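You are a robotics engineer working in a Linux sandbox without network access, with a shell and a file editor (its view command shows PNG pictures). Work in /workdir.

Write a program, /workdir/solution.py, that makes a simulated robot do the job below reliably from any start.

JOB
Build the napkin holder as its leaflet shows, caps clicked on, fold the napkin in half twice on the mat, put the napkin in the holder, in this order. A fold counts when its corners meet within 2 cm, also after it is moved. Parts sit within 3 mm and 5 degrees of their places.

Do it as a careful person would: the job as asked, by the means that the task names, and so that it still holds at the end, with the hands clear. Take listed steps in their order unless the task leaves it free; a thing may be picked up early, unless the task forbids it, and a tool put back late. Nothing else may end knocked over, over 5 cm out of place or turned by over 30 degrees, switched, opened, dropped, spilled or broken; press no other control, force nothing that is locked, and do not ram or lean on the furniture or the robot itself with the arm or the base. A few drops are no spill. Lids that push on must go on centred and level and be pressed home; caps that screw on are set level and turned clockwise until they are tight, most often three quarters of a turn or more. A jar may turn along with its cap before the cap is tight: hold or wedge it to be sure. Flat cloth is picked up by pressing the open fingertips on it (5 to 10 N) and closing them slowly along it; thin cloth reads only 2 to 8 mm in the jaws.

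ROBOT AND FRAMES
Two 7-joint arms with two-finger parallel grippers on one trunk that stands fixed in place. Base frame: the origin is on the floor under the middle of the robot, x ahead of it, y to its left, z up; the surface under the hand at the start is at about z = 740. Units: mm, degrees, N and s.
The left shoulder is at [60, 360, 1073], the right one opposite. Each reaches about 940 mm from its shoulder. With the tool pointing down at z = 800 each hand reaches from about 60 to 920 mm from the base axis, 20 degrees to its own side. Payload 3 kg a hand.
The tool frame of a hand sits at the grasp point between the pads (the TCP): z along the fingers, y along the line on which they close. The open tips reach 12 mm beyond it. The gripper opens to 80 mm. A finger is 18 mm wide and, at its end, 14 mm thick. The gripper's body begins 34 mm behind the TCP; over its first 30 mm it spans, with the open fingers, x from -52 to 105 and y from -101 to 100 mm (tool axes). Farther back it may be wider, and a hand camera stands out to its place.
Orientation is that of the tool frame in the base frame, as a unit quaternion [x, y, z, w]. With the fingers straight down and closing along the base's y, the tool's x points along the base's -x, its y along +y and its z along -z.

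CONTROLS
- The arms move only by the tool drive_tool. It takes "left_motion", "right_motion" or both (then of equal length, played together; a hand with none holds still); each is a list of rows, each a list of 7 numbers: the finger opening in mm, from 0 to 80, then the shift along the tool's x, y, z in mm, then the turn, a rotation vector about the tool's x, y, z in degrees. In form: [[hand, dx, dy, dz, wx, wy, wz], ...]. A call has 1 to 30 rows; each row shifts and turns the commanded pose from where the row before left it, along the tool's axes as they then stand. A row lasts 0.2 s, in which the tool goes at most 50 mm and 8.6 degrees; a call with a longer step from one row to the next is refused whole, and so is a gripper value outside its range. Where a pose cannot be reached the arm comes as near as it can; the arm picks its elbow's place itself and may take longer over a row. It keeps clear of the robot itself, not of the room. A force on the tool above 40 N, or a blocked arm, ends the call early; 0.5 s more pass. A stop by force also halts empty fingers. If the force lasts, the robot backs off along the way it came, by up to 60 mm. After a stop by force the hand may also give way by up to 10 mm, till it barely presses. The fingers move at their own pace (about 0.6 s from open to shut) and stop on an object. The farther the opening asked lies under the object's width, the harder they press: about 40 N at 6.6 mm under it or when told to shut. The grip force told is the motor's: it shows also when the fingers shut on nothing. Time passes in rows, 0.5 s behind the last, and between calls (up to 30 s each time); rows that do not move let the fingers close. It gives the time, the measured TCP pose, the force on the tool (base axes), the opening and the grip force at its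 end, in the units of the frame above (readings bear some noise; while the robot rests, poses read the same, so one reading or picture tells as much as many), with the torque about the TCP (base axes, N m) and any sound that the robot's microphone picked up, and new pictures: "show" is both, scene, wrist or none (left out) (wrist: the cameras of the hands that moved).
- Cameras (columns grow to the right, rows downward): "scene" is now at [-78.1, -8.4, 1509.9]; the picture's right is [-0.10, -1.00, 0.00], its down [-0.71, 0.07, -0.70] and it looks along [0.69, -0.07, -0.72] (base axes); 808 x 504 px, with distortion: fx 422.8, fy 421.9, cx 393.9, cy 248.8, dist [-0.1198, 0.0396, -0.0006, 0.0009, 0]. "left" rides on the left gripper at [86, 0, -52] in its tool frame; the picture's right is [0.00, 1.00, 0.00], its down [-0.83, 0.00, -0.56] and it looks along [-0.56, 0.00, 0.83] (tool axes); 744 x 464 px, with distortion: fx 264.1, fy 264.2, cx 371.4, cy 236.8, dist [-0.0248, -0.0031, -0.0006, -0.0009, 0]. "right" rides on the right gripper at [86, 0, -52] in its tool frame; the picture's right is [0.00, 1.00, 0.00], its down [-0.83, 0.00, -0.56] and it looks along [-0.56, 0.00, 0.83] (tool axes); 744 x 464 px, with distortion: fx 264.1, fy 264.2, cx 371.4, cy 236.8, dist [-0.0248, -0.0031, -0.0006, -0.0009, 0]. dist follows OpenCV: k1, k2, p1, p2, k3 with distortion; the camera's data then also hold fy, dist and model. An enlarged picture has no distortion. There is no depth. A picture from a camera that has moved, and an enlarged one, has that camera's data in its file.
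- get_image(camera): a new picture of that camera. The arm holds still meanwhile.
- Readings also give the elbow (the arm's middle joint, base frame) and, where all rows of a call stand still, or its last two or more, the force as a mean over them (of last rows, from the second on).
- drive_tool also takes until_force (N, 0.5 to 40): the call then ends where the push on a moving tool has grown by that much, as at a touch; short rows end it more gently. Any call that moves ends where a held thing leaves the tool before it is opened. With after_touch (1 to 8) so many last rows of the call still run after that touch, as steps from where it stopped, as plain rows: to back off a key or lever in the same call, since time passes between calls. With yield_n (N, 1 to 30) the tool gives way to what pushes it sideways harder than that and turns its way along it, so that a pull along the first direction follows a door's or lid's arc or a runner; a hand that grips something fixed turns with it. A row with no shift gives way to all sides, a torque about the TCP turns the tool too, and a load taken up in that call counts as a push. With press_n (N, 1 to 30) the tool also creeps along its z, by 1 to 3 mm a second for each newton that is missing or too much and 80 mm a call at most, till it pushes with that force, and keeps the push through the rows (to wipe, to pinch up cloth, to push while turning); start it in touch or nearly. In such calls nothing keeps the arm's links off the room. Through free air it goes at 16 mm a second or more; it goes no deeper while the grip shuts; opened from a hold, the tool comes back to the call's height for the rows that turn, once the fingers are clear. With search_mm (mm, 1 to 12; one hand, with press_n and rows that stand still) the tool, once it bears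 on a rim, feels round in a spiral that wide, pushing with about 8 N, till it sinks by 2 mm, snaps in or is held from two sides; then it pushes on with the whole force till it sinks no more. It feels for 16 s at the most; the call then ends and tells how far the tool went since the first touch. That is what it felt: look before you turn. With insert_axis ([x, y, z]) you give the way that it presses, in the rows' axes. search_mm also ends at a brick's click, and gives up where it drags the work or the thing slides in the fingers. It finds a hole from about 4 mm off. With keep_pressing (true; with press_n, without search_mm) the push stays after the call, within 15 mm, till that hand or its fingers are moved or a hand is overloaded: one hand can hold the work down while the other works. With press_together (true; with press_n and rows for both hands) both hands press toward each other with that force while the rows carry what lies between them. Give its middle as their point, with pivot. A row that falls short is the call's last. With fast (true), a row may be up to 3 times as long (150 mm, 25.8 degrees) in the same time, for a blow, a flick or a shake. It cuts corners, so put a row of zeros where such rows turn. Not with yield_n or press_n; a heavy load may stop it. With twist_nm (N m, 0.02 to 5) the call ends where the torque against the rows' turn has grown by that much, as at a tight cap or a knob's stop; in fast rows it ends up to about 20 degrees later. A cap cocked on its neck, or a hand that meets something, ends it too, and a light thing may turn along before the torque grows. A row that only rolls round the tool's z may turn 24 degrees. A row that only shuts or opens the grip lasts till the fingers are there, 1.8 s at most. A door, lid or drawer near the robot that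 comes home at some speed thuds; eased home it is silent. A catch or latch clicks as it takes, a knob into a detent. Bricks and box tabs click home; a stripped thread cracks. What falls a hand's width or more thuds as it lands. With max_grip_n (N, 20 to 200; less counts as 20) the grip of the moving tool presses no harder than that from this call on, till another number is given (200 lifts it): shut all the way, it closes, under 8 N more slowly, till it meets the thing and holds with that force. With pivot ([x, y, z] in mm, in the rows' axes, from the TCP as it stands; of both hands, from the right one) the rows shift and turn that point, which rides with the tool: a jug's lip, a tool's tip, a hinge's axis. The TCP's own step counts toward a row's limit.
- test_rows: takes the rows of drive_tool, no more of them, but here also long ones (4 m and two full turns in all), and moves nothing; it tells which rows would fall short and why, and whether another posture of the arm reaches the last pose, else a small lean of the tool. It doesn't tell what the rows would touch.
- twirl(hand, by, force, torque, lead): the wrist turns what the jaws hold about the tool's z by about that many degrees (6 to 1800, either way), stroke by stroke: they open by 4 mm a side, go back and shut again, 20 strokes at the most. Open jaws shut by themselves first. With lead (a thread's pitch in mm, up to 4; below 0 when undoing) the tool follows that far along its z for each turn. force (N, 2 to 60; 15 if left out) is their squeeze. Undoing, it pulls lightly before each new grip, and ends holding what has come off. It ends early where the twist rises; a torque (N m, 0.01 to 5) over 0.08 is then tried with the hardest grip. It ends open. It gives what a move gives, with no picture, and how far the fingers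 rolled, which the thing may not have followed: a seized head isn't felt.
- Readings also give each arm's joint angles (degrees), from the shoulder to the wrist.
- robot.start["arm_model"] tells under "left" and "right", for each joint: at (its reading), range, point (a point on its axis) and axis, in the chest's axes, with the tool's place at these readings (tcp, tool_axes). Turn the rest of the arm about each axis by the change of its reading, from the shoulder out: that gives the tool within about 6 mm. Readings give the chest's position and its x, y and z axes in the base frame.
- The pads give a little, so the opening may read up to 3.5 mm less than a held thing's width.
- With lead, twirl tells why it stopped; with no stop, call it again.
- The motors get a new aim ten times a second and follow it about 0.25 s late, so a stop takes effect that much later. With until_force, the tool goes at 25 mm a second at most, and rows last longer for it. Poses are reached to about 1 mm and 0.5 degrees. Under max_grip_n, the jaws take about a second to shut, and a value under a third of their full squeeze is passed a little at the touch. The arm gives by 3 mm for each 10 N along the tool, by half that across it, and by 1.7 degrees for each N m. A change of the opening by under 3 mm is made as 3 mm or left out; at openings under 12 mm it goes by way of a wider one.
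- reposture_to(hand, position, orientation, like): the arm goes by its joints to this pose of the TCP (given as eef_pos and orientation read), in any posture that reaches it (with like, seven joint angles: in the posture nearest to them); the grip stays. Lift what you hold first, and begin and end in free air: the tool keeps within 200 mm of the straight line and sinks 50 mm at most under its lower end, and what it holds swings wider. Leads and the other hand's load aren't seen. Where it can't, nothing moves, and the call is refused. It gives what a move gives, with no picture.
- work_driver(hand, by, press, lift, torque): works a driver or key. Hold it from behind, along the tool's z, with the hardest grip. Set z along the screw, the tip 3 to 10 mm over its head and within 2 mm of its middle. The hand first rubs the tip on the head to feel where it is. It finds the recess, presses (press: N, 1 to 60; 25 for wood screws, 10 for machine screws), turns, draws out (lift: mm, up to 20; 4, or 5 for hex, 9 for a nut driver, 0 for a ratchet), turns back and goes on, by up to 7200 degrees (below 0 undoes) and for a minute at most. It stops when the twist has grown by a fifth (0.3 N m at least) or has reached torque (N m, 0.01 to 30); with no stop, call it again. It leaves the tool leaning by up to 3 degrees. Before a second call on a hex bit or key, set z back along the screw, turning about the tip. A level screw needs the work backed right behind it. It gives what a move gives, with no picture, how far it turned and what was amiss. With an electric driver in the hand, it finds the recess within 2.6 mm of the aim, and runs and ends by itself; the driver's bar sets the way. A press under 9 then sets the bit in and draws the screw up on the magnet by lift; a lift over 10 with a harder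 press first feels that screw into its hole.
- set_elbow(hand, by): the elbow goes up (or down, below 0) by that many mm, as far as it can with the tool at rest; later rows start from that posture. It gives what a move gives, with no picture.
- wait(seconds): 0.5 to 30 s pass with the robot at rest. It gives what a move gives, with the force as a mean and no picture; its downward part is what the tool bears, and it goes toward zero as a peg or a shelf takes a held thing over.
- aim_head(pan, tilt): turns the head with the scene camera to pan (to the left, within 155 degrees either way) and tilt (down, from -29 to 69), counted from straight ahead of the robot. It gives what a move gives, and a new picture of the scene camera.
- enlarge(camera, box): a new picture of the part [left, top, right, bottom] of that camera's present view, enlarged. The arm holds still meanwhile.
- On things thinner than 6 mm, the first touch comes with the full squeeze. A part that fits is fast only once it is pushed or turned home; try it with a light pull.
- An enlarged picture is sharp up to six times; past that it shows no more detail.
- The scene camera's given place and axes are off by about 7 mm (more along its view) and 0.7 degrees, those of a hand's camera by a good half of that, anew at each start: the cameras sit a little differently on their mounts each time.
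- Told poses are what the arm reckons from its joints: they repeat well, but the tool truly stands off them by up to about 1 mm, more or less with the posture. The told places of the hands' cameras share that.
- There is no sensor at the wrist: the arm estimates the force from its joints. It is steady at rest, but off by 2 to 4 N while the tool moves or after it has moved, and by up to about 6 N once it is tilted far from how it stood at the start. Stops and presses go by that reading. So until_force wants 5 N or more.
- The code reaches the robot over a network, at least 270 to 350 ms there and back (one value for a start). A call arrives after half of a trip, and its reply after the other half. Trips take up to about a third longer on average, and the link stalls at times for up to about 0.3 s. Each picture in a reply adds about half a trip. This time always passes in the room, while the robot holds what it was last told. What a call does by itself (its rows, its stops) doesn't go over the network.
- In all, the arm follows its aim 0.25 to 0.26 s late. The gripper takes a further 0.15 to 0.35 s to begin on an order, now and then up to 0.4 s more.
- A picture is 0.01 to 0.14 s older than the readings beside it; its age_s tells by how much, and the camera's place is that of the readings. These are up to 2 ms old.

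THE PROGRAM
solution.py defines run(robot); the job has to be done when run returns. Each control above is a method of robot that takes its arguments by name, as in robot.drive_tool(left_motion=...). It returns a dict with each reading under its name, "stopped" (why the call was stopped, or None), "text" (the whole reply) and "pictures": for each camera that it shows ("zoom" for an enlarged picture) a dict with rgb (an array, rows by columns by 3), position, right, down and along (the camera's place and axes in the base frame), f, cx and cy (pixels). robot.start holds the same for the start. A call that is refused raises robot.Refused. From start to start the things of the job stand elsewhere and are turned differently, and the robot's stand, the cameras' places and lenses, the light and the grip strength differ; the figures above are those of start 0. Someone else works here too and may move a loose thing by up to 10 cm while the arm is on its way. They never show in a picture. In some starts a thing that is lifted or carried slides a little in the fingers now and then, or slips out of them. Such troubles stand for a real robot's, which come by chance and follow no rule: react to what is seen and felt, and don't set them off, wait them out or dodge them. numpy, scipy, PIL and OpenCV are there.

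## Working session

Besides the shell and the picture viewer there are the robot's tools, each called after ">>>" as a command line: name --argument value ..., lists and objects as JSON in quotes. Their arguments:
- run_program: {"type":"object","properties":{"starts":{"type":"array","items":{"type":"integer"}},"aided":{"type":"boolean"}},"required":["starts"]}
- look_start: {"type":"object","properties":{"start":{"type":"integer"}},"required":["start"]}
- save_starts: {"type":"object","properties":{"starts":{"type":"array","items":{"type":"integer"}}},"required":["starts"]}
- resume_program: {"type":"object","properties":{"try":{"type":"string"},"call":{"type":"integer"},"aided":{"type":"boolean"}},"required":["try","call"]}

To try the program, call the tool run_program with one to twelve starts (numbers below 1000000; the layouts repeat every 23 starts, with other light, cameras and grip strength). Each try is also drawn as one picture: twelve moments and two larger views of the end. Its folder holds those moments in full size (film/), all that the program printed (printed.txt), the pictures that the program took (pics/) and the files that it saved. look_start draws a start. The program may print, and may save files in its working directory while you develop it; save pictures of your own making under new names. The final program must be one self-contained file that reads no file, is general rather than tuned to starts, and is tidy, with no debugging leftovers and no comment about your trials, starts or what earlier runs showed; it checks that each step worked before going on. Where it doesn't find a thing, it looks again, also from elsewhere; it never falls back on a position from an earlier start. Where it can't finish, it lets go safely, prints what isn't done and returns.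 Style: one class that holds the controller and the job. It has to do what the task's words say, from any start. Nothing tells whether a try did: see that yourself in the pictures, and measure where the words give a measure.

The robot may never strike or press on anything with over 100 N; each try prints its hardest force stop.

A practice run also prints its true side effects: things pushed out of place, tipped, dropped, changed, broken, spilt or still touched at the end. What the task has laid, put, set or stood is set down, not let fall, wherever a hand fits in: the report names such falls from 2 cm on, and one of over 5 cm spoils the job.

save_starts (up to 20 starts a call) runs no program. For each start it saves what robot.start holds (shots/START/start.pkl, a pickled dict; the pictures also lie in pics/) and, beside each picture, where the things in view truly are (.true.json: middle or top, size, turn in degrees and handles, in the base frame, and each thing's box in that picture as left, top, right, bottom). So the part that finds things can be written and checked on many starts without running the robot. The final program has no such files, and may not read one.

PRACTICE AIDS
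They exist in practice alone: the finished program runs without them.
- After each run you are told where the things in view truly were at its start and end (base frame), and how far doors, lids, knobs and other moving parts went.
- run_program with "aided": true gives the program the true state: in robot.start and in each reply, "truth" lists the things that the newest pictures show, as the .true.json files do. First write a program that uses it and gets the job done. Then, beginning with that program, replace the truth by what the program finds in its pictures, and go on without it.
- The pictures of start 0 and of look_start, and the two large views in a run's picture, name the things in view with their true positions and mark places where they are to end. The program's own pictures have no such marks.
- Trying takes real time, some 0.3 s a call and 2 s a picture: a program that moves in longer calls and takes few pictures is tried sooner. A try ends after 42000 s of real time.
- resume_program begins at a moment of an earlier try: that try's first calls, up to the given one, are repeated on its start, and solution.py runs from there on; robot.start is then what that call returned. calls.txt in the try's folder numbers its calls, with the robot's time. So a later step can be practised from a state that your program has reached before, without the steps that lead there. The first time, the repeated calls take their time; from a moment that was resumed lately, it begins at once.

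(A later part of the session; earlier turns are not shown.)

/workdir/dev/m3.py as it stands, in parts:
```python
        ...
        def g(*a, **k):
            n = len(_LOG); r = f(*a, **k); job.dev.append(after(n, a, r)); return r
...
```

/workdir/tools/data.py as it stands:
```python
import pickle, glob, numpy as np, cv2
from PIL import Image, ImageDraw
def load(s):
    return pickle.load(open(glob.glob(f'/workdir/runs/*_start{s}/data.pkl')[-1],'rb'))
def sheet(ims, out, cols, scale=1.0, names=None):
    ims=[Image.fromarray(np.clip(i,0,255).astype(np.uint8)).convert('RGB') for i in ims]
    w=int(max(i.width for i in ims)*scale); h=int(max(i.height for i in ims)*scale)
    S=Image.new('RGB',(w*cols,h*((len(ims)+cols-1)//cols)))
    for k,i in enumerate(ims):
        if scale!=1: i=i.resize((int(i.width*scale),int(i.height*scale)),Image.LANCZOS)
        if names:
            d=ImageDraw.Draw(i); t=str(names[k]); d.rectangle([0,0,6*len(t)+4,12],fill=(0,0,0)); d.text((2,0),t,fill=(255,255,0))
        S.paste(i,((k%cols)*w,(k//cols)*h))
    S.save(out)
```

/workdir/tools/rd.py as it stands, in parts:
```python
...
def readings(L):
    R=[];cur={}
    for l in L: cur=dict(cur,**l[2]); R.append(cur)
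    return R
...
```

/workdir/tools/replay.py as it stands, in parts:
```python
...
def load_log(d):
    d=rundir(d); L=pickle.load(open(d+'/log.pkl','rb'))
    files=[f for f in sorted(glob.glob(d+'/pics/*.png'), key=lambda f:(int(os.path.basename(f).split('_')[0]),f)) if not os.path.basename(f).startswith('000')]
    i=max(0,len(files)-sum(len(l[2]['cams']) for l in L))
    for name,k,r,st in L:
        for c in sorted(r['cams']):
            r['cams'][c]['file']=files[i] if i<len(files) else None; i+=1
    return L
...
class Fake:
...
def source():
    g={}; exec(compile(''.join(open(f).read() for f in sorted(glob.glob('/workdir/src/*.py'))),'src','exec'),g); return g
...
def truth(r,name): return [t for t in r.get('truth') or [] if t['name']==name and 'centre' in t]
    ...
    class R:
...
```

```bash
cd /workdir; cat src/34_napkin.py
```

```text
    # ------------------------------------------------------------ the napkin

    def see_napkin(self):
        """Measures the napkin's corners from above, and the first time also the mat."""
        for attempt in range(2):
            if self.napkin is None or attempt:
                spotted = (find_napkin(masked(view, grown(self.built_boxes(), 15)), (600, 200), (340, 480)) for view in self.overviews())
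                self.napkin = next((found[0] for found in spotted if found), self.napkin)
            if self.napkin is None:
                break
            middle = self.napkin.mean(0)
            for view in self.views('left', middle - (40, 0, 0), heights=(1070,)):
                view = masked(view, grown(self.built_boxes(), 3))
                self.mat = find_mat(view) if self.mat is None else self.mat
                found = find_napkin(view, middle[:2], 330)
                if found and self.mat is not None:
                    self.napkin = found[0]
                    return found[1]
        raise Trouble("the napkin isn't found")

    def sheets(self):
        """For each way to face the napkin: a frame in its middle with y along a mid line, and its half sizes."""
        for k in range(4):
            a, b, c, d = np.roll(self.napkin, k, 0)
            along, across = (b + c - a - d) / 2, (c + d - a - b) / 2
            yield frame(self.napkin.mean(0), spin(bearing(across) - 90)), norm(along) / 2, norm(across) / 2

    def insets(self, sheet, open_inset):
        """How far inside the sheet's sides each hand takes it."""
        return {hand: open_inset if SIDE[hand] * sheet[:3, 1] @ self.open_side > 0.7 else INSET for hand in HANDS}

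    def grip_on(self, sheet, width, open_inset=OPEN_INSET):
        """The frame between the hands on the sheet's y axis, and half their distance."""
        left, right = (width - inset for inset in self.insets(sheet, open_inset).values())
        return sheet @ frame((0, (left - right) / 2, 0)), (left + right) / 2

    def room_for_cloth(self, outline):
        """How far an outline on the table keeps from the holder and from the table's rim."""
        points = (outline + (np.roll(outline, -1, 0) - outline) * np.linspace(0, 1, 7)[:-1, None, None]).reshape(-1, 3)
        holder = np.abs(apply(inverse(self.holder), points)[:, :2]).max(1).min() - BASE_HALF
        return min(holder, outline[:, 0].min() - TABLE_FRONT, self.mat[1, 3] + MAT_HALF + 100 - outline[:, 1].max())

    def plan_press(self, hand, spots, motions, obstacles):
        """The cost and pose for a hand to press on one of these spots, the first being best, and follow the motions."""
        options = []
        for (rank, spot), lean, yaw in itertools.product(enumerate(spots), (0, 10, 20, 28), range(-180, 180, 30)):
            pose = tool(at(spot, TABLE + 14 + 0.4 * lean), yaw, lean, bearing(spot - shoulder(hand)))
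            effort = max(strain(hand, motion @ pose) for motion in (motions[0], motions[-1]))
            options.append((rank + lean / 5 + effort / 5 + abs(twist(hand, motions[len(motions) // 2] @ pose)) / 100, pose))
        return cheapest(options, lambda pose: max(crowding(motion @ pose, 20, obstacles) + strain(hand, motion @ pose) / 50
                                                  for motion in motions), enough=4)

    def plan_pinch(self):
        """Where to pinch the next crease, and how to slide the napkin first if the hands can't get at it.
        Returns the crease's frame, half its length, and the hands' ways for sliding or None."""
        obstacles, options = self.obstacles(), []
        room = min(self.room_for_cloth(self.napkin), 12) - 2
        for sheet, length, width in self.sheets():
            for angle in range(-100, 101, 10):
                yaw = wrap(yaw_of(sheet) + angle)
                if width > 1.5 * length or abs(yaw) > 45:
                    continue
                for dx, dy in itertools.product(range(-300, 61, 20), range(-120, 121, 20)):
                    distance = pair_distance(frame(sheet[:3, 3] + (dx, dy, 0), spin(yaw)), width - INSET)
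                    effort = 3 + abs(angle) / 15 + np.hypot(dx, dy) / 60 + (max(0, distance - 735) / 15) ** 2
                    if distance < 765:
                        options.append(((yaw / 25) ** 2 + effort * any((angle, dx, dy)),
                                        dict(sheet=sheet, length=length, width=width, angle=angle, shift=vec(dx, dy, 0))))

        def extra_cost(option):
            sheet, length, width = option['sheet'], option['length'], option['width']
            motions = slide(sheet[:3, 3], option['shift'], option['angle'])
            grip, half = self.grip_on(sheet, width)
            cost = pair_cost(hand_pair(motions[-1] @ grip, half, 13), 50, obstacles)
            if cost == np.inf or not (option['angle'] or option['shift'].any()):
                return cost
            if any(self.room_for_cloth(apply(motion, self.napkin)) < room for motion in motions):
                return np.inf
            option['ways'] = {}
            for hand in HANDS:
                if self.folds:
                    end = np.sign(sheet[1, 0]) * SIDE[hand]
                    spots = [(end * (length - inset), 0, 0) for inset in (30, 55)]
                else:
                    spots = [(back - length, SIDE[hand] * (width - inset), 0) for back in (25, 65) for inset in (25, 55, 85)]
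                effort, pose = self.plan_press(hand, apply(sheet, spots), motions, obstacles)
                if pose is None:
                    return np.inf
                cost, option['ways'][hand] = cost + effort, [motion @ pose for motion in motions]
            return cost + max(arms_cost(dict(zip(HANDS, poses))) for poses in zip(*option['ways'].values()))

        _, option = cheapest(options, extra_cost, enough=6)
        if option is None:
            corner, middle = min(self.napkin, key=lambda corner: corner[0]), self.napkin.mean(0)
            motions = slide(middle, vec(min(380 - corner[0], -20), np.clip(self.mat[1, 3] + 30 - middle[1], -80, 80), 0), 0)
            _, pose = self.plan_press('left', [corner + 40 * unit(middle - corner)], motions, obstacles)
            if pose is None or corner[0] < 340:
                raise Trouble("the hands can't get at the napkin")
            return None, None, {'left': [motion @ pose for motion in motions]}
        return option['sheet'], option['width'], option.get('ways')

    def hover_over_napkin(self, poses, opening):
        """Brings the hands over these poses. Returns whether the napkin still lies where it was measured."""
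        self.grip = dict.fromkeys(HANDS, float(opening))
        if len(poses) > 1:
            apart = poses['left'][:3, 3] - poses['right'][:3, 3]
            spread = unit(apart) * max(0, 150 - norm(apart) / 2)
            self.travel({hand: within_reach(hand, raised(shifted(pose, SIDE[hand] * spread), TRAVEL)) for hand, pose in poses.items()})
            for hand in HANDS:
                self.swing_elbow(hand, 50)
            self.move({hand: [raised(pose, HOVER + 15)] for hand, pose in poses.items()})
        else:
            self.travel({hand: raised(pose, HOVER + 15) for hand, pose in poses.items()})
        others = {hand: moved_boxes(self.pose(other), hand_boxes(opening)) for hand, other in zip(HANDS, HANDS[::-1])}
        return all(napkin_lies_at(masked(self.look(hand), grown(self.built_boxes() + others[hand], 5)), self.napkin) for hand in poses)

    def drag(self, ways):
        """Slides the napkin with the fingertips pressed on it."""
        if not self.hover_over_napkin({hand: way[0] for hand, way in ways.items()}, 20):
            return
        self.move({hand: [shifted(way[0], (0, 0, 25)), shifted(way[0], (0, 0, 3))] for hand, way in ways.items()}, step=20)
        self.hold_still(ways, 5, press_n=4)
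        self.drive({hand: [raised(pose, self.pose(hand)[2, 3]) for pose in way[1:]] for hand, way in ways.items()}, step=20, press_n=4)
        motion = ways['left'][-1] @ inverse(ways['left'][0])
        self.napkin = apply(motion, self.napkin)
        self.crease, self.open_side = motion[:3, :3] @ self.crease, motion[:3, :3] @ self.open_side
        self.rise(HANDS, 860)

    def plan_stow(self, half):
        """Where to release the napkin in the holder, to which side of the hands it is to lie, and their path."""
        obstacles, options = self.obstacles(), []
        obstacles = obstacles[obstacles[:, 2] > TABLE + FLOOR + 10]
        square = frame(at(self.holder[:3, 3], TABLE + FLOOR), spin(wrap(yaw_of(self.holder), 90)))
        for way, aside, lowest in itertools.product((1, -1), range(-8, 9, 4), range(16, 53, 4)):
            release = square @ frame((-way * 60, aside, 0))
            path = [(ahead, max(height, lowest)) for ahead, height in HOLDER_PATH]
            options.append((lowest + (max(0, pair_distance(release, half) - 740) / 15) ** 2, (release, way, path)))
        _, option = cheapest(options, lambda option: path_cost(*option, half, obstacles), enough=40)
        if option is None:
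            raise Trouble("the hands can't reach into the holder")
        return option

    def plan_lay(self, half):
        """Where on the mat to release the folded napkin, and to which side of the hands it is to lie."""
        obstacles, options = self.obstacles(), []
        for way, yaw in itertools.product((1, -1), range(-50, 51, 10)):
            later = (yaw / 30) ** 2 if self.folds else ((abs(yaw) - 25) / 20) ** 2
            for x, y in itertools.product(range(-130, 131, 10), repeat=2):
                release = frame(apply(self.mat, (x, y, 0)), spin(yaw)) @ frame((-way * sum(SPAN) / 2, 0, 0))
                overhang = np.abs(apply(inverse(self.mat), cloth_outline(release, way, half))[:, :2]).max() - MAT_HALF
                distance = pair_distance(release, half, way * SWEEP[-1][0] / 2 * self.folds)
                if overhang < 25 and (distance < 790 or not self.folds):
                    cost = (max(0, overhang + 8) / 6) ** 2 + (max(0, distance - 740) / 15) ** 2 + distance / 200
                    cost += (max(0, pair_distance(release, half, way * MAT_PATH[0][0]) - 760) / 40) ** 2
                    options.append((later + cost, (release, way)))

        def extra_cost(option):
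            room = self.room_for_cloth(cloth_outline(*option, half, MAT_PATH[0][0]))
            if room < 12:
                return np.inf
            return path_cost(*option, MAT_PATH + SWEEP * self.folds, half, obstacles) + (max(0, 35 - room) / 10) ** 2

        _, option = cheapest(options, extra_cost, enough=30)
        if option is None:
            raise Trouble('there is no room on the mat')
        return option

    def move_pair(self, stations, half, **options):
        """Takes both hands through stations of (frame on the table, ahead, height)."""
        pairs = [hand_pair(grip, half, height, ahead) for grip, ahead, height in stations]
        self.move({hand: [pair[hand] for pair in pairs] for hand in HANDS}, **options)

    def fit_to_edges(self, grip, half, open_inset, way=0):
        """Corrects the hands' places by a close look from each at the napkin's side under the fingers, and at
        the crease too if the napkin lies to one side (`way`) of it."""
        self.move_pair([(grip, 0, 46)], half, step=20)
        places = []
        for hand, inset in self.insets(grip, open_inset).items():
            view, place = self.look(hand), grip @ frame((0, SIDE[hand] * half, 0))
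            sides = [edge_offset(view, place @ frame((ahead, SIDE[hand] * inset, 0), spin(90 * SIDE[hand])), 19)
                     for ahead in ([way * 32] if way else [-27, 27])]
            crease = edge_offset(view, place @ frame((-way * CREASE_DEPTH, -SIDE[hand] * 10, 0), spin(90 + 90 * way)), 16) if way else 0
            if crease is None or None in sides:
                raise Trouble("the napkin's edge isn't where it was")
            places.append(apply(place, (-way * crease, SIDE[hand] * min(sides), 0)))
        left, right = places
        return frame((left + right) / 2, spin(bearing(left - right) - 90)), norm(left - right) / 2

    def gather(self, opening):
        """Moves the jaws slowly to this opening while the fingertips press on the cloth."""
        for _ in range(3):
            ramps = {hand: np.linspace(self.grip[hand], opening, 1 + max(1, round(abs(self.grip[hand] - opening) / 4.2))) for hand in HANDS}
            count = max(map(len, ramps.values()))
            rows = {hand + '_motion': [[float(w)] + [0] * 6 for w in np.pad(ramp, (2, count + 1 - len(ramp)), 'edge')] for hand, ramp in ramps.items()}
            stopped = self.call('drive_tool', **rows, press_n=7, keep_pressing=True)['stopped']
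            self.grip = {hand: float(np.clip(self.width(hand), opening, 80) if stopped else opening) for hand in HANDS}
            if not stopped:
                return
        raise Trouble("the jaws don't gather the cloth")

    def pinch_up(self, grip, half):
        """Raises a ridge along the napkin's mid line with both hands, and takes it.
        A ridge of two layers is taken anew by its faces, which keeps the layers even."""
        self.move_pair([(grip, 0, 20)], half, step=20, tolerance=2.5)
        self.move_pair([(grip, 0, 16)], half, step=5, tolerance=2.5)
        self.hold_still(HANDS, 4, press_n=7, keep_pressing=True)
        self.gather(26)
        if not self.folds:
            self.gather(0)
            if min(map(self.width, HANDS)) < 1:
                self.gather(50)
                raise Trouble("the jaws don't hold the napkin")
            return grip, half
        hand = max(HANDS, key=lambda hand: SIDE[hand] * grip[:3, 1] @ self.open_side)
        if room_under_arch(self.look(hand)) < 8:
            self.gather(50)
            raise Trouble("the napkin's lower layer doesn't rise")
        self.gather(16)
        self.move_pair([(grip, 0, 24)], half, step=8)
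        self.set_grip(HANDS, 30)
        inward = (OPEN_INSET - AT_EDGE) / 2
        grip, half = grip @ frame((0, -SIDE[hand] * inward, 0)), half - inward
        self.clamp(grip, half)
        return grip, half

    def clamp(self, grip, half):
        """Lowers the open jaws round a ridge or crease, clear of the table, and shuts them slowly on its faces."""
        wide = int(self.grip['left'])
        for height in (18, 16.5):
            self.move_pair([(grip, 0, 23)], half, step=8)
            self.move_pair([(grip, 0, height)], half, step=4)
            rows = [[opening] + [0] * 6 for opening in (*range(wide - 6, 11, -6), 2, 2, 2)]
            self.call('drive_tool', left_motion=rows, right_motion=rows)
            self.grip = dict.fromkeys(HANDS, 2.0)
            if self.holds_cloth():
                return
            self.move_pair([(grip, 0, 21)], half, step=4)
            self.set_grip(HANDS, wide)
        raise Trouble("the jaws don't hold all the layers")

    def holds_cloth(self):
        return all(self.reading[hand + '_finger_force'] > 1.2 and 1 < self.width(hand) < 7 for hand in HANDS)

    def take_crease(self):
        """Takes the last crease, which bulges up from the mat, with both hands."""
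        sheet, length, width = max((s for s in self.sheets() if s[0][0, 0] > 0), key=lambda s: abs(s[0][:3, 0] @ self.crease))
        way = -np.sign(sheet[:3, 0] @ self.crease)
        grip, half = self.grip_on(sheet @ frame((-way * (length - CREASE_DEPTH), 0, 0)), width)
        if not self.hover_over_napkin(hand_pair(grip, half, 0), 42):
            raise Trouble("the napkin isn't where it was")
        grip, half = self.fit_to_edges(grip, half, OPEN_INSET, way)
        self.clamp(grip, half)
        return grip, half

    def lay_cloth(self, grip, half, release, way, path):
        """Lifts the held napkin till it hangs free, carries it over, lays it down along the path and opens the jaws."""
        stations = [(release, way * ahead, height) for ahead, height in path]
        height = 255 if self.folds == 2 else 205
        self.move_pair([(grip, 0, 110), (grip, 0, height)], half, step=15, tolerance=6)
        start = release @ frame((stations[0][1], 0, 0))
        motions = slide(grip[:3, 3], at(start[:3, 3] - grip[:3, 3], 0), wrap(yaw_of(start) - yaw_of(grip)))
        self.move_pair([(motion @ grip, 0, height) for motion in motions[1:]] + stations[:1], half, step=18)
        self.hold_still(HANDS, 3)
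        self.move_pair(stations[1:6], half, step=12)
        self.move_pair(stations[6:], half, step=6)
        self.set_grip(HANDS, 30)
        self.open_side = release[:3, :3] @ grip[:3, :3].T @ self.open_side
        self.napkin, self.crease = cloth_outline(release, way, half), -way * release[:3, 0]

    def fold(self):
        for _ in range(6):
            self.see_napkin()
            sheet, width, ways = self.plan_pinch()
            if ways:
                self.drag(ways)
            elif self.hover_over_napkin(hand_pair(*self.grip_on(sheet, width, AT_EDGE), 0), 50):
                break
        else:
            raise Trouble("the napkin can't be brought within reach")
        release, way = self.plan_lay(self.grip_on(sheet, width)[1])
        grip, half = self.pinch_up(*self.fit_to_edges(*self.grip_on(sheet, width, AT_EDGE), AT_EDGE))
        self.lay_cloth(grip, half, release, way, MAT_PATH)
        self.folds += 1
        if self.folds == 1:
            self.open_side = -self.crease
        else:
            self.move_pair([(release, way * ahead, height) for ahead, height in SWEEP], half, step=5)
        self.rise(HANDS, 870)

    def stow(self):
        """Takes the folded napkin by its last crease and lays it into the holder."""
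        self.measure_holder('right')
        self.see_napkin()
        grip, half = self.take_crease()
        self.lay_cloth(grip, half, *self.plan_stow(half))
        self.stowed = True
        self.rise(HANDS, 870)

    def fold_and_stow(self):
        self.persist(self.fold, lambda: self.folds == 2, 6)
        self.persist(self.stow, lambda: self.stowed, 3)
```

```bash
cd /workdir; cat dev.sh mk.sh dev/spy.py dev/m5.py dev/q.py; ls dev tools; cat tools/summ.sh tools/rd.py tools/ed.py tools/en.py; nproc; df -h . | tail -1
```

```text
#!/bin/bash
cd /workdir; cat src/*.py dev/spy.py "$@" > solution.py; python -m py_compile solution.py
#!/bin/bash
cat "$@" > /workdir/solution.py


# ---- development spy
import sys as _sys, pickle as _pickle, traceback as _tb, time as _time
np.set_printoptions(precision=2, suppress=True, linewidth=220)
_LOG = []; _JOB = []; _TXT = open('spy.txt', 'w')
def note(*a): print('#%d' % len(_LOG), *a, file=_TXT, flush=True)
class Spy:
    def __init__(s, r): s._r = r; s.start = r.start; s.Refused = r.Refused; s.truth = r.start.get('truth')
    def __getattr__(s, name):
        def f(**k):
            r = getattr(s._r, name)(**k)
            st = [fr.name for fr in _tb.extract_stack()[:-1] if fr.name not in ('call', '<genexpr>', '<lambda>', 'run', '<module>', 'persist')]
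            d = {a: b for a, b in r.items() if a != 'pictures'}
            d['cams'] = {c: {a: b for a, b in p.items() if a != 'rgb'} for c, p in (r.get('pictures') or {}).items()}
            d['state'] = _pickle.dumps({a: b for a, b in vars(_JOB[0]).items() if a not in ('robot', 'reading', 'dev') and not callable(b)})
            _LOG.append((name, k, d, st[-4:]))
            if r.get('truth'): s.truth = r['truth']
            hs = [h for h in HANDS if h + '_motion' in k or k.get('camera') == h]
            o = ' '.join('%s=%s' % (a, b) for a, b in k.items() if 'motion' not in a and a != 'insert_axis')
            note('>'.join([x for x in st if x not in ('drive', 'move', 'look', 'hold_still')][-2:]), o, *['%s %s w%.1f F%s' % (h[0], r[h + '_eef_pos'], r[h + '_width'], np.round(r[h + '_contact_force']).astype(int).tolist()) for h in hs if h + '_eef_pos' in r], *(['STOP', r['stopped']] if r.get('stopped') else []), *(['HEARD', r['heard']] if r.get('heard') else []))
            return r
        return f
_track = track
def track(view, outline, pose, spans, tilt=0.0):
    P, sup = _track(view, outline, pose, spans, tilt)
    caller = _sys._getframe(1).f_code.co_name
    if caller not in ('caps_in', 'see_panels'):
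        e = inverse(pose) @ P; note('   track', caller, 'sup %.2f' % sup, 'step', np.r_[e[:3, 3], rotvec_of(e[:3, :3])])
    return P, sup
_Trouble_init = Trouble.__init__
def _ti(self, *a): Exception.__init__(self, *a); note('   TROUBLE', *a)
Trouble.__init__ = _ti
def run(robot):
    job = NapkinJob(Spy(robot)); _pickle.dump({a: b for a, b in robot.start.items() if a != 'pictures'}, open('start.pkl', 'wb'))
    _JOB.append(job)
    try:
        (main if 'main' in globals() else NapkinJob.run)(job)
    except Exception:
        print(_tb.format_exc()[-900:])
    _pickle.dump(_LOG, open('log.pkl', 'wb'))
    print('calls', len(_LOG), 'time %.0f' % job.reading['time'])
def restore(job, run, call):
    L = _pickle.load(open('/workdir/runs/%s/log.pkl' % run, 'rb')); vars(job).update(_pickle.loads(L[call - 1][2]['state']))
def things(job, name): return [t for t in job.robot.truth if t['name'] == name and 'centre' in t]
def my_start():
    import os, re
    try: return int(re.search(r'start(\d+)', os.getcwd()).group(1))
    except Exception: return -1
def watch2(job):
    job.dev = []
    def corners_now():
        job.call('get_image', camera='left'); t = things(job, 'napkin')
        return (np.array(t[0]['own_corners'], float), t[0]['top_z'] - TABLE) if t else (None, 0)
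    def spread_now(release=None, way=1):
        C, top = corners_now()
        if C is None: return 'unseen'
        D = sorted(norm(a - b) for a, b in itertools.combinations(C, 2)); X = way * apply(inverse(release), C)[:, 0]
        return 'e%d top%d x%s' % (D[1] if job.folds < 1 else D[-1], top, np.round(X).astype(int).tolist())
    def wrap_(name, after):
        f = getattr(job, name)
        def g(*a, **k):
            n = len(_LOG); r = f(*a, **k); job.dev.append(after(n, a, r)); return r
        setattr(job, name, g)
    W = lambda: '/'.join('%.1f,%d' % (job.width(h), job.reading[h + '_finger_force']) for h in HANDS)
    wrap_('drag', lambda n, a, r: 'drag'); wrap_('pinch_up', lambda n, a, r: 'pinch@%d %s' % (n, W())); wrap_('take_crease', lambda n, a, r: 'take@%d %s' % (n, W()))
    last = []
    wrap_('lay_cloth', lambda n, a, r: last.append(a) or '')
    for nm in ('fold', 'stow'): wrap_(nm, lambda n, a, r: 'LAID[%d,y%d] %s |' % (last[-1][3], yaw_of(last[-1][2]), 'z%d ' % last[-1][4][-1][1] + spread_now(last[-1][2], last[-1][3])))
    edge = edge_offset
    def edge2(*a): r = edge(*a); job.dev.append('%s' % (None if r is None else round(r)) if r is None or abs(r) > 5 else ''); return r
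    globals()['edge_offset'] = edge2
    def hung(n, a, r):
        if a[0][-1][2] < 170: return ''
        if len(a[0]) == 2 or not job.folds: return ''
        C, _ = corners_now(); return 'H%s' % np.round(job.pose('left')[2, 3] - C[:, 2]).astype(int).tolist() if C is not None else ''
    wrap_('move_pair', hung)
    wrap_('see_napkin', lambda n, a, r: 'see(%.2f %s)' % (r, 'x'.join('%d' % norm(b - c) for c, b in sides_of(job.napkin))) if job.dev and job.dev[-1][:4] == 'LAID' else '')
    arch = room_under_arch
    def arch2(*a): r = arch(*a); job.dev.append('arch%d' % r); return r
    globals()['room_under_arch'] = arch2
    def ti(self, *a): Exception.__init__(self, *a); note('   TROUBLE', *a); job.dev.append('!%s#%d' % (a[0][:40], len(_LOG)))
    Trouble.__init__ = ti
    obstacles = job.obstacles
    def obs(but=None):
        k = job.seated, job.capped; job.seated = job.capped = {0, 1, 2, 3}
        r = obstacles(but); job.seated, job.capped = k; return r
    job.obstacles = obs
def main(job):
    watch2(job); del job.obstacles; b = job.build
    def build(): b(); job.dev.append('BUILT@%d' % len(_LOG))
    job.build = build
    try: job.run()
    finally: open('summary.txt', 'w').write(' '.join(x for x in job.dev if x).replace(', ', ','))
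def variant():
    import fcntl
    with open('/workdir/dev/queue.txt', 'r+') as f:
        fcntl.flock(f, fcntl.LOCK_EX); L = f.read().split('\n'); f.seek(0); f.truncate(); f.write('\n'.join(L[1:]))
    note('VARIANT', L[0]); return eval('dict(%s)' % L[0]), L[0]
def result(*a):
    with open('/workdir/dev/results.txt', 'a') as f: print(*a, file=f)
dev:
cloth.py
e1.py
e10.py
e11.py
e12.py
e13.py
e2.py
e3.py
e4.py
e5.py
e6.py
e7.py
e8.py
e9.py
lib.py
m1.py
m2.py
m3.py
m4.py
m5.py
nap.py
q.py
queue.txt
results.txt
spy.py
x1.py
x10.py
x11.py
x12.py
x13.py
x14.py
x15.py
x16.py
x17.py
x18.py
x19.py
x2.py
x20.py
x21.py
x22.py
x23.py
x24.py
x25.py
x26.py
x27.py
x28.py
x29.py
x3.py
x30.py
x4.py
x5.py
x6.py
x7.py
x8.py
x9.py
xl.py
xm.py
y1.py
y2.py
y3.py
z1.py
z2.py

tools:
allv.py
cam.py
caps.py
colors.py
data.py
ed.py
en.py
events.py
ex.py
ex2.py
grid.py
hist.py
lay.py
mounts.pkl
naps.py
napv.py
plan.py
rd.py
replay.py
sc.py
sheet.py
shots.py
st.py
sum.py
summ.sh
t1.py
t10.py
t11.py
t12.py
t13.py
t14.py
t15.py
t16.py
t2.py
t3.py
t4.py
t5.py
t6.py
t7.py
t8.py
t9.py
tilt.py
vis.py
#!/bin/bash
for f in /workdir/runs/$1_*/summary.txt; do echo "$(basename $(dirname $f) | sed 's/.*start//'): $(cat $f)"; done
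from replay import *
def readings(L):
    R=[];cur={}
    for l in L: cur=dict(cur,**l[2]); R.append(cur)
    return R
def job_at(d,n,g=None):
    """A job with the state and readings after call n."""
    g=g or source(); L=load_log(d); job=g['NapkinJob'](Fake(d,0)); vars(job).update(pickle.loads(L[n-1][2]['state']))
    for k in range(n): job.reading.update(L[k][2])
    return job,g,L
def sub(path, old, new, count=1):
    path = '/workdir/' + path; s = open(path).read(); assert s.count(old) >= 1, (path, old); open(path, 'w').write(s.replace(old, new, count))
def between(path, a, b, new):
    path = '/workdir/' + path; s = open(path).read(); i = s.index(a); j = s.index(b, i) if b else len(s); open(path, 'w').write(s[:i] + new + s[j:])
from replay import *
ims=[];names=[]
for a in sys.argv[2:]:
    for d in sorted(glob.glob('/workdir/runs/%s_*'%a)):
        L=load_log(d)
        for n,l in enumerate(L,1):
            if l[0]=='enlarge':
                im=pic(d,n,L); ims.append(cv2.resize(im,(300,210),interpolation=cv2.INTER_AREA)); names.append('%s:%d'%(d[14:17],n))
sheet(ims,'/workdir/v/a.png',int(sys.argv[1]),1,names)
2
/dev/vda        252G  5.3G   76G   7% /
```

```bash
cd /workdir; cat tools/replay.py tools/events.py tools/caps.py; ls runs | tail -5; ls runs/185_start64; tools/summ.sh 185 | cut -c1-400
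```

```text
"""Replays a logged run through the present src; stops at call `upto`. Use: job, g = replay(dir, upto)"""
import sys, glob, pickle, os, numpy as np, cv2
sys.path.insert(0,'/workdir/tools')
from data import sheet
from PIL import Image
def rundir(s):
    s=str(s); return s if '/' in s else sorted(glob.glob(f'/workdir/runs/*_start{s}'))[-1]
def load_log(d):
    d=rundir(d); L=pickle.load(open(d+'/log.pkl','rb'))
    files=[f for f in sorted(glob.glob(d+'/pics/*.png'), key=lambda f:(int(os.path.basename(f).split('_')[0]),f)) if not os.path.basename(f).startswith('000')]
    i=max(0,len(files)-sum(len(l[2]['cams']) for l in L))
    for name,k,r,st in L:
        for c in sorted(r['cams']):
            r['cams'][c]['file']=files[i] if i<len(files) else None; i+=1
    return L
class Done(BaseException): pass
class Fake:
    class Refused(Exception): pass
    def __init__(s,d,upto):
        s.L=load_log(d); s.i=0; s.upto=upto or len(s.L); s.start=pickle.load(open(rundir(d)+'/start.pkl','rb'))
    def __getattr__(s,name):
        def f(**k):
            if s.i>=s.upto: s.next=(name,k); raise Done()
            n,kk,r,st=s.L[s.i]
            if n!=name: print('diverged at',s.i+1,n,name); raise Done()
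            s.i+=1; r=dict(r); r['pictures']={c:dict(p,rgb=np.array(Image.open(p['file']).convert('RGB'))) for c,p in r['cams'].items()}
            return r
        return f
def source():
    g={}; exec(compile(''.join(open(f).read() for f in sorted(glob.glob('/workdir/src/*.py'))),'src','exec'),g); return g
def replay(d,upto=None,g=None):
    g=g or source(); job=g['NapkinJob'](Fake(d,upto)); look=job.look; job.seen=[]
    def keep(c): v=look(c); job.seen=job.seen[-3:]+[v]; return v
    job.look=keep
    try: job.run()
    except Done: pass
    return job,g
def pic(d,n,L=None):
    L=L or load_log(d)
    while not L[n-1][2]['cams']: n-=1
    return np.array(Image.open(list(L[n-1][2]['cams'].values())[0]['file']).convert('RGB'))
def truth(r,name): return [t for t in r.get('truth') or [] if t['name']==name and 'centre' in t]
def show(d,ns,cols=2,scale=1.0,crop=None):
    L=load_log(d); ims=[pic(d,n,L) for n in ns]
    if crop: ims=[i[crop[1]:crop[3],crop[0]:crop[2]] for i in ims]
    sheet(ims,'/workdir/v/a.png',cols,scale,list(ns))
def view_at(job,g,L,n):
    """The view of logged call n, with the job's present calibration."""
    class R:
        def get_image(s,camera): return {'pictures':{camera:dict(L[n-1][2]['cams'][camera],rgb=pic(None,n,L))}}
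    for k in range(n): job.reading.update(L[k][2])
    keep=job.robot; job.robot=R(); v=g['NapkinJob'].look(job,L[n-1][1]['camera']); job.robot=keep; return v
def draw(g,v,outline,pose,scale=2,img=None,col=(255,0,0)):
    if img is None:
        img=v['rgb'].copy(); img[v['covered']>0.5]=img[v['covered']>0.5]*0.7+np.array([0,0,70]); img=cv2.resize(img,None,fx=scale,fy=scale,interpolation=cv2.INTER_CUBIC)
    pts,pix,_,_,_=g['edge_profiles'](v,outline,g['inverse'](v['camera'])@pose,2)
    for u in pix: cv2.circle(img,tuple(np.round(((u+0.5)*scale-0.5)*16).astype(int)),14,col,-1,cv2.LINE_AA,4)
    return img
np.set_printoptions(precision=2,suppress=True,linewidth=220)
"""Jumps of things that no hand held, and slides in the fingers, from the truth in the logs."""
from replay import *
from scipy.spatial.transform import Rotation
for s in sys.argv[1:]:
    L=load_log(s); last={}; known={}; inhand={}
    for n,(name,k,r,st) in enumerate(L,1):
        last.update(r); where=[x for x in st if x not in('drive','move','hold_still','look')][-2:]
        T=r.get('truth') or []
        for t in T:
            if t['name'] in ('holder','panel rest','napkin','napkin holder leaflet') and 'centre' in t:
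                c=np.array(t['centre']); o=known.get(t['name'])
                if o is not None and np.linalg.norm(c-o[0])>12 and (t['name']!='napkin' or 'build' in ''.join(st) or 'fit_' in ''.join(st)): print(s,n,*where,'JUMP',t['name'],(c-o[0])[:2],o[1],t.get('yaw'))
                known[t['name']]=(c,t.get('yaw'))
        for h in ('left','right'):
            if h+'_motion' not in k: continue
            p=np.array(last[h+'_eef_pos']); R=Rotation.from_quat(last[h+'_orientation']).as_matrix()
            P=[t for t in T if 'centre' in t and ('cap' in t['name'] or t['name'].endswith(' panel'))]
            t=min(P,key=lambda t:np.linalg.norm(t['centre']-p),default=None)
            if 'left the tool' in str(r.get('stopped')):
                print(s,n,*where,'DROP at',p,'%.1fs after grip'%(r['time']-inhand.get(h,(0,0,0))[2]),t and (t['name'],t['centre'],t['yaw'],t['tilt'],t['foot_top_z']),r.get('heard'))
            if k[h+'_motion'][-1][0]>0 or last[h+'_width']<3: inhand.pop(h,None); continue
            if t is None or np.linalg.norm(t['centre']-p)>60: continue
            d=R.T@(t['centre']-p); rel=t['tilt']
            if h in inhand and np.linalg.norm(d-inhand[h][0])>2.2: print(s,n,*where,'SLIDE',t['name'],(d-inhand[h][0]).round(1),'tilt',inhand[h][1],rel,'lean %.0f'%np.degrees(np.arccos(-R[2,2].clip(-1,1))),'z',p[2])
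            inhand[h]=(d,rel,inhand.get(h,(0,0,r['time']))[2])
from replay import *
from scipy.spatial.transform import Rotation
for s in sys.argv[1:]:
    L=load_log(s); last={}
    for n,(name,k,r,st) in enumerate(L,1):
        if k.get('press_n') and 'fit_cap' in st:
            h='left' if 'left_motion' in k else 'right'; R=Rotation.from_quat(last[h+'_orientation']).as_matrix(); d=np.array(r[h+'_eef_pos'])-last[h+'_eef_pos']
            x=R[:,0]*(1,1,0); x/=np.linalg.norm(x); H=truth(r,'holder'); H0=truth(last,'holder')
            c=min(truth(r,'snow cap'),key=lambda t:np.linalg.norm(np.array(t['centre'])-r[h+'_eef_pos']))
            print(s[-7:],n,h[0],'lean %.0f'%np.degrees(np.arcsin(R[2,0])*-1),'moved x %.1f y %.1f z->%.1f'%(d@x,d@R[:,1],r[h+'_eef_pos'][2]),[l.split(': ')[1] for l in r['text'].split('\n') if 'went' in l],'dt %.1f'%(r['time']-last['time']),'H',H and H0 and (np.array(H[0]['centre'])-H0[0]['centre'])[:2],'cap',c['centre'][2],c['tilt'],r.get('heard'),'grip',r[h+'_finger_force'])
        last.update(r)
184_start99
185_start64
185_start68
185_start69
185_start70
calls.txt
film
film.png
log.pkl
pics
printed.txt
solution.py
spy.txt
start.pkl
summary.txt
64: !a move was stopped: stopped in row 4 (ri#79 !the panel doesn't go into its slots#96 !the panel doesn't go into its slots#115 !the panel doesn't go into its slots#134 !the panel doesn't go into its slots#153 !the cap doesn't click on#249 BUILT@273 drag pinch@301 2.3,9/2.3,7 LAID[-1,y-20] z20 e338 top11 x[151,150,147,147] | see(0.96 174x329x168x336) drag arch90 pinch@337 4.7,13/4.3,11 H[165,164
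68: BUILT@202 drag pinch@231 2.2,28/2.5,4 LAID[1,y-29] z20 e338 top14 x[149,150,152,151] | see(0.98 168x336x160x329) drag -5 -7 arch33 pinch@272 3.2,6/4.3,10 !a move was stopped: stopped in row 4 (le#285 !the napkin isn't found#310 !the napkin isn't found#331 !the napkin isn't found#352 !the napkin isn't found#373 !the napkin isn't found#394
69: !the cap doesn't click on#170 !the cap doesn't go over its peg#294 !the cap isn't where it was#308
70: !the jaws missed the part#163 BUILT@188 drag pinch@215 2.3,10/2.3,8 LAID[1,y-20] z20 e339 top12 x[151,148,150,152] | see(1.00 168x336x163x328) drag arch24 pinch@253 3.8,12/4.1,11 H[163,161,153,145] LAID[1,y-20] z20 e16 top14 x[153,151,138,144] | see(1.00 168x170x166x169) take@283 4.0,12/4.1,12 H[167,167,166,157] LAID[1,y4] z19 e6 top22 x[153,150,147,148] |
```

```bash
cd /workdir/tools; ls -d ../runs/0[0-2]* | tr '\n' ' '; echo; for d in ../runs/185_*; do stat -c '%n %y' $d/spy.txt $d/solution.py; done; python events.py $(ls -d ../runs/02[0-5]_* ../runs/185_* | while read d; do [ -f $d/log.pkl ] && echo $d; done) 2>&1 | cut -c1-260 | head -60
```

```text
../runs/003_start3 ../runs/004_start0 ../runs/005_start19 ../runs/006_start12 ../runs/007_start12 ../runs/008_start12 ../runs/009_start12 ../runs/010_start12 ../runs/011_start12 ../runs/012_start12 ../runs/013_start12 ../runs/014_start11 ../runs/015_start21 ../runs/016_start46 ../runs/016_start47 ../runs/016_start48 ../runs/016_start49 ../runs/016_start50 ../runs/016_start51 ../runs/016_start52 ../runs/016_start53 ../runs/016_start54 ../runs/016_start55 ../runs/016_start56 ../runs/016_start57 ../runs/017_start58 ../runs/018_start58 ../runs/019_start58 ../runs/020_start58 ../runs/021_start58 ../runs/022_start59 ../runs/022_start60 ../runs/022_start61 ../runs/022_start62 ../runs/023_start60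 ../runs/024_start60 ../runs/025_start63 ../runs/025_start64 ../runs/025_start65 ../runs/025_start66 ../runs/025_start67 ../runs/025_start68 ../runs/025_start69 ../runs/025_start70 ../runs/025_start71 ../runs/025_start72 ../runs/026_start68 ../runs/026_start73 ../runs/026_start81 ../runs/027_start73 ../runs/028_start73 ../runs/029_start73 
../runs/185_start64/spy.txt 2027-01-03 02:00:52.742356371 +0000
../runs/185_start64/solution.py 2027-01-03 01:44:53.498368807 +0000
../runs/185_start68/spy.txt 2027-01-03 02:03:44.644878855 +0000
../runs/185_start68/solution.py 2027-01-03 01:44:54.383535130 +0000
../runs/185_start69/spy.txt 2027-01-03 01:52:47.568914958 +0000
../runs/185_start69/solution.py 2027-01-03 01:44:54.484976433 +0000
../runs/185_start70/spy.txt 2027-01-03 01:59:44.730236503 +0000
../runs/185_start70/solution.py 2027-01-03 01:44:52.715133577 +0000
../runs/022_start59 163 line_up travel SLIDE snow cap [ 1.  -2.3  0.7] tilt 0 0 lean 22 z 899.1
../runs/022_start60 99 fit_cap press_home SLIDE snow cap [ 0.1 -0.3 -3.8] tilt 1 0 lean 1 z 800.4
../runs/022_start60 133 fit_cap press_home SLIDE snow cap [ 0.4  0.3 -2.6] tilt 0 0 lean 12 z 802.1
../runs/022_start60 154 fit_cap press_home SLIDE snow cap [-2.3  0.2 -5.6] tilt 0 15 lean 23 z 802.7
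../runs/022_start61 55 pick rise DROP at [ 603.4 -216.8  840.3] 1.6s after grip ('snowflake panel', [620.0, -215.0, 764.0], 1.0, 8, [744.0, 784.0]) None
../runs/022_start61 141 fit_cap press_home SLIDE snow cap [-0.3 -0.1 -2.3] tilt 0 0 lean 13 z 803.2
../runs/022_start62 80 fit_panel slot_in SLIDE snowflake panel [-1.1 -0.1 -2.2] tilt 15 6 lean 0 z 807.1
../runs/022_start62 81 fit_panel slot_in SLIDE snowflake panel [-1.5  0.2 -2.1] tilt 6 12 lean 0 z 796.1
../runs/023_start60 18 _run_code main JUMP holder [-12.  -9.] -89.0 -89.0
../runs/023_start60 26 _run_code main JUMP holder [-11.  -5.] -88.0 -85.0
../runs/025_start63 23 line_up travel DROP at [ 461.6 -169.7  900.9] 5.1s after grip ('lettered panel', [488.0, -187.0, 751.0], 69.0, 90, [748.0, 754.0]) thud
../runs/025_start64 86 fit_panel slot_in SLIDE snowflake panel [-0.8  0.3 -2.4] tilt 5 12 lean 2 z 795.5
../runs/025_start64 91 regrip_panel set_down SLIDE snowflake panel [ 2.  -0.6  2.7] tilt 10 0 lean 1 z 778.9
../runs/025_start67 42 line_up travel DROP at [ 532.  -135.8  900.5] 3.8s after grip ('lettered panel', [552.0, -184.0, 789.0], 2.0, 17, [748.0, 830.0]) None
../runs/185_start64 79 take rise DROP at [ 544.  -294.6  832.3] 1.6s after grip ('snowflake panel', [562.0, -293.0, 764.0], 4.0, 0, [744.0, 783.0]) None
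../runs/185_start64 96 fit_panel slot_in SLIDE snowflake panel [-2.   0.2 -2. ] tilt 5 12 lean 1 z 796.1
../runs/185_start64 101 regrip_panel set_down SLIDE snowflake panel [ 2.3 -0.8  2.8] tilt 11 0 lean 1 z 779.3
../runs/185_start64 115 fit_panel slot_in SLIDE snowflake panel [-1.5  0.8 -1.9] tilt 5 12 lean 1 z 796.3
../runs/185_start64 120 regrip_panel set_down SLIDE snowflake panel [2.7 0.4 2.7] tilt 10 0 lean 0 z 779.4
../runs/185_start64 134 fit_panel slot_in SLIDE snowflake panel [-1.6 -0.3 -2.2] tilt 5 12 lean 1 z 796.3
../runs/185_start64 139 regrip_panel set_down SLIDE snowflake panel [3.1 0.1 3.5] tilt 11 0 lean 0 z 779.2
../runs/185_start64 153 fit_panel slot_in SLIDE snowflake panel [-2.1 -0.5 -2. ] tilt 5 12 lean 0 z 796.3
../runs/185_start64 158 regrip_panel set_down SLIDE snowflake panel [3.2 0.8 3. ] tilt 12 0 lean 1 z 779.3
../runs/185_start68 175 line_up travel SLIDE snow cap [-0.8  1.9  0.7] tilt 0 0 lean 12 z 848.2
../runs/185_start68 285 g move_pair DROP at [461.5 359.2 798.3] 582.6s after grip ('snow cap', [439.0, 119.0, 798.0], 105.0, 0, [788.0, 808.0]) None
../runs/185_start68 285 g move_pair DROP at [504.6 237.4 798.2] 582.6s after grip ('snowflake panel', [549.0, 119.0, 768.0], 0.0, 0, [748.0, 787.0]) None
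```

```bash
cd /workdir/tools; cat > lt.py <<'E'
from rd import *
d='/workdir/runs/'+sys.argv[1]; a=int(sys.argv[2]); g=source(); L=load_log(d); R=readings(L)
H=[truth(l[2],'holder') for l in L]; H=[h for h in H if h][-1][0]; P=g['frame']((H['centre'][0],H['centre'][1],748),g['spin'](g['wrap'](H['yaw'],90))); I=g['inverse'](P)
for n in range(a,len(L)+1):
    t=truth(L[n-1][2],'napkin'); r=R[n-1]
    print(n,L[n-1][0][:5],L[n-1][3][-3:-1],g['apply'](I,r['left_eef_pos']).round(),g['apply'](I,r['right_eef_pos']).round(),t and g['apply'](I,t[0]['own_corners']).round().astype(int).tolist())
E
python lt.py 185_start64 366 | cut -c1-220; python lt.py 185_start70 284 | cut -c1-220; tail -c 250 ../runs/185_start64/summary.txt
```

```text
366 drive ['travel', 'move'] [176. 383. 152.] [ 51. 109. 153.] [[5, 387, -7], [-1, 389, -5], [-2, 386, -6], [2, 382, -7]]
367 repos ['take_crease', 'hover_over_napkin'] [176. 382. 151.] [ 51. 109. 153.] [[5, 387, -7], [-1, 389, -5], [-2, 386, -6], [2, 382, -7]]
368 repos ['take_crease', 'hover_over_napkin'] [176. 383. 152.] [ 51. 108. 153.] [[5, 387, -7], [-1, 389, -5], [-2, 386, -6], [2, 382, -7]]
369 drive ['hover_over_napkin', 'move'] [144. 309. 102.] [ 85. 182. 102.] [[5, 387, -7], [-1, 389, -5], [-2, 386, -6], [2, 382, -7]]
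370 get_i ['take_crease', 'hover_over_napkin'] [144. 309. 102.] [ 85. 182. 102.] [[5, 387, -7], [-1, 389, -5], [-2, 386, -6], [2, 382, -7]]
371 get_i ['take_crease', 'hover_over_napkin'] [144. 309. 102.] [ 85. 182. 102.] [[5, 387, -7], [-1, 389, -5], [-2, 386, -6], [2, 382, -7]]
372 drive ['move_pair', 'move'] [143. 308.  37.] [ 85. 183.  37.] [[5, 387, -7], [-1, 389, -5], [-2, 386, -6], [2, 382, -7]]
373 get_i ['take_crease', 'fit_to_edges'] [143. 308.  37.] [ 85. 183.  37.] [[5, 387, -7], [-1, 389, -5], [-2, 386, -6], [2, 382, -7]]
374 get_i ['take_crease', 'fit_to_edges'] [143. 308.  37.] [ 85. 183.  37.] [[5, 387, -7], [-1, 389, -5], [-2, 386, -6], [2, 382, -7]]
375 drive ['move_pair', 'move'] [137. 311.  16.] [ 78. 184.  16.] [[5, 387, -7], [-1, 389, -5], [-2, 386, -6], [2, 382, -7]]
376 drive ['move_pair', 'move'] [138. 312.   9.] [ 78. 185.   9.] [[5, 387, -7], [-1, 389, -5], [-2, 386, -6], [2, 382, -7]]
377 drive ['g', 'take_crease'] [139. 311.  11.] [ 78. 184.  10.] [[13, 386, -7], [8, 386, -5], [6, 385, -6], [10, 381, -7]]
378 drive ['move_pair', 'move'] [138. 313. 245.] [ 78. 185. 247.] [[137, 321, 75], [132, 326, 78], [131, 320, 73], [134, 319, 77]]
379 drive ['move_pair', 'move'] [156.  68. 190.] [154. -71. 189.] [[158, 79, 20], [149, 81, 25], [151, 76, 18], [153, 77, 22]]
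380 get_i ['g', 'hung'] [156.  68. 190.] [154. -71. 189.] [[155, 79, 21], [149, 81, 25], [151, 76, 18], [153, 77, 22]]
381 drive ['g', 'lay_cloth'] [156.  68. 190.] [154. -71. 189.] [[156, 79, 21], [148, 80, 25], [151, 76, 18], [152, 77, 22]]
382 drive ['move_pair', 'move'] [-26.  69.  20.] [-26. -70.  18.] [[56, 75, 19], [107, 83, 18], [108, 78, 27], [85, 76, 35]]
383 drive ['move_pair', 'move'] [-59.  70.  19.] [-61. -70.  18.] [[26, 76, 19], [87, 81, 1], [92, 76, 2], [61, 75, 34]]
384 drive ['lay_cloth', 'set_grip'] [-59.  70.  20.] [-61. -70.  18.] [[26, 76, 19], [86, 81, 1], [92, 76, 2], [63, 75, 34]]
385 drive ['rise', 'move'] [-60.  71. 118.] [-60. -71. 120.] [[26, 76, 19], [86, 81, 1], [92, 76, 2], [63, 75, 34]]
386 get_i ['g', 'spread_now'] [-60.  71. 118.] [-60. -71. 120.] [[26, 76, 19], [86, 81, 1], [92, 76, 2], [63, 75, 34]]
387 drive ['travel', 'move'] [-70. 813. 275.] [-169. -581.  274.] [[26, 76, 19], [86, 81, 1], [92, 76, 2], [63, 75, 34]]
284 drive ['travel', 'move'] [ 27. 447. 151.] [-102.  176.  151.] [[70, 173, -5], [68, 174, -7], [54, 174, -7], [62, 175, -4]]
285 repos ['take_crease', 'hover_over_napkin'] [ 28. 447. 150.] [-102.  176.  151.] [[70, 173, -5], [68, 174, -7], [54, 174, -7], [62, 175, -4]]
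286 repos ['take_crease', 'hover_over_napkin'] [ 27. 447. 151.] [-102.  176.  151.] [[70, 173, -5], [68, 174, -7], [54, 174, -7], [62, 175, -4]]
287 drive ['hover_over_napkin', 'move'] [ -7. 375. 102.] [-67. 248. 102.] [[70, 173, -5], [68, 174, -7], [54, 174, -7], [62, 175, -4]]
288 get_i ['take_crease', 'hover_over_napkin'] [ -7. 375. 102.] [-67. 248. 102.] [[70, 173, -5], [68, 174, -7], [54, 174, -7], [62, 175, -4]]
289 get_i ['take_crease', 'hover_over_napkin'] [ -7. 375. 102.] [-67. 248. 102.] [[70, 173, -5], [68, 174, -7], [54, 174, -7], [62, 175, -4]]
290 drive ['move_pair', 'move'] [ -7. 375.  38.] [-68. 248.  38.] [[70, 173, -5], [68, 174, -7], [54, 174, -7], [62, 175, -4]]
291 get_i ['take_crease', 'fit_to_edges'] [ -7. 375.  38.] [-68. 248.  38.] [[70, 173, -5], [68, 174, -7], [54, 174, -7], [62, 175, -4]]
292 get_i ['take_crease', 'fit_to_edges'] [ -7. 375.  38.] [-68. 248.  38.] [[70, 173, -5], [68, 174, -7], [54, 174, -7], [62, 175, -4]]
293 drive ['move_pair', 'move'] [-10. 375.  14.] [-73. 249.  16.] [[70, 173, -5], [68, 174, -7], [54, 174, -7], [62, 175, -4]]
294 drive ['move_pair', 'move'] [-10. 376.  11.] [-71. 249.  10.] [[70, 173, -5], [68, 174, -7], [54, 174, -7], [62, 175, -4]]
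295 drive ['g', 'take_crease'] [-10. 376.  11.] [-72. 249.  10.] [[61, 174, -5], [61, 175, -7], [48, 175, -7], [54, 177, -4]]
296 drive ['move_pair', 'move'] [-11. 376. 246.] [-71. 249. 246.] [[-62, 234, 78], [-68, 233, 77], [-68, 237, 79], [-61, 235, 87]]
297 drive ['move_pair', 'move'] [155.  69. 190.] [156. -69. 192.] [[165, -82, 23], [159, -86, 24], [157, -81, 25], [168, -80, 33]]
298 get_i ['g', 'hung'] [155.  69. 190.] [156. -69. 192.] [[171, -81, 23], [164, -86, 23], [160, -81, 24], [173, -79, 33]]
299 drive ['g', 'lay_cloth'] [155.  69. 190.] [156. -69. 191.] [[168, -81, 23], [163, -86, 23], [160, -81, 24], [172, -79, 33]]
300 drive ['move_pair', 'move'] [-26.  71.  18.] [-27. -70.  18.] [[106, -80, 35], [106, -84, 28], [106, -83, 21], [105, -77, 32]]
301 drive ['move_pair', 'move'] [-61.  72.  18.] [-60. -70.  18.] [[93, -77, 2], [89, -81, 2], [86, -80, 1], [87, -76, 3]]
302 drive ['lay_cloth', 'set_grip'] [-61.  72.  17.] [-60. -70.  18.] [[93, -77, 2], [89, -81, 2], [86, -80, 1], [88, -76, 3]]
303 drive ['rise', 'move'] [-61.  71. 122.] [-61. -70. 122.] [[93, -77, 2], [89, -81, 2], [86, -80, 1], [88, -76, 3]]
304 get_i ['g', 'spread_now'] [-61.  71. 122.] [-61. -70. 122.] [[93, -77, 2], [89, -81, 2], [86, -80, 1], [88, -76, 3]]
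305 drive ['travel', 'move'] [-77. 709. 275.] [-198. -686.  272.] [[93, -77, 2], [89, -81, 2], [86, -80, 1], [88, -76, 3]]
306 repos ['main', 'park'] [-76. 709. 276.] [-197. -686.  273.] [[93, -77, 2], [89, -81, 2], [86, -80, 1], [88, -76, 3]]
 | see(0.96 174x329x168x336) drag arch90 pinch@337 4.7,13/4.3,11 H[165,164,168,164] LAID[-1,y-20] z20 e7 top13 x[143,149,149,144] | see(1.00 175x169x176x168) -6 -7 take@365 4.3,13/3.9,12 H[169,165,172,168] LAID[1,y3] z19 e67 top43 x[86,146,151,123] |
```

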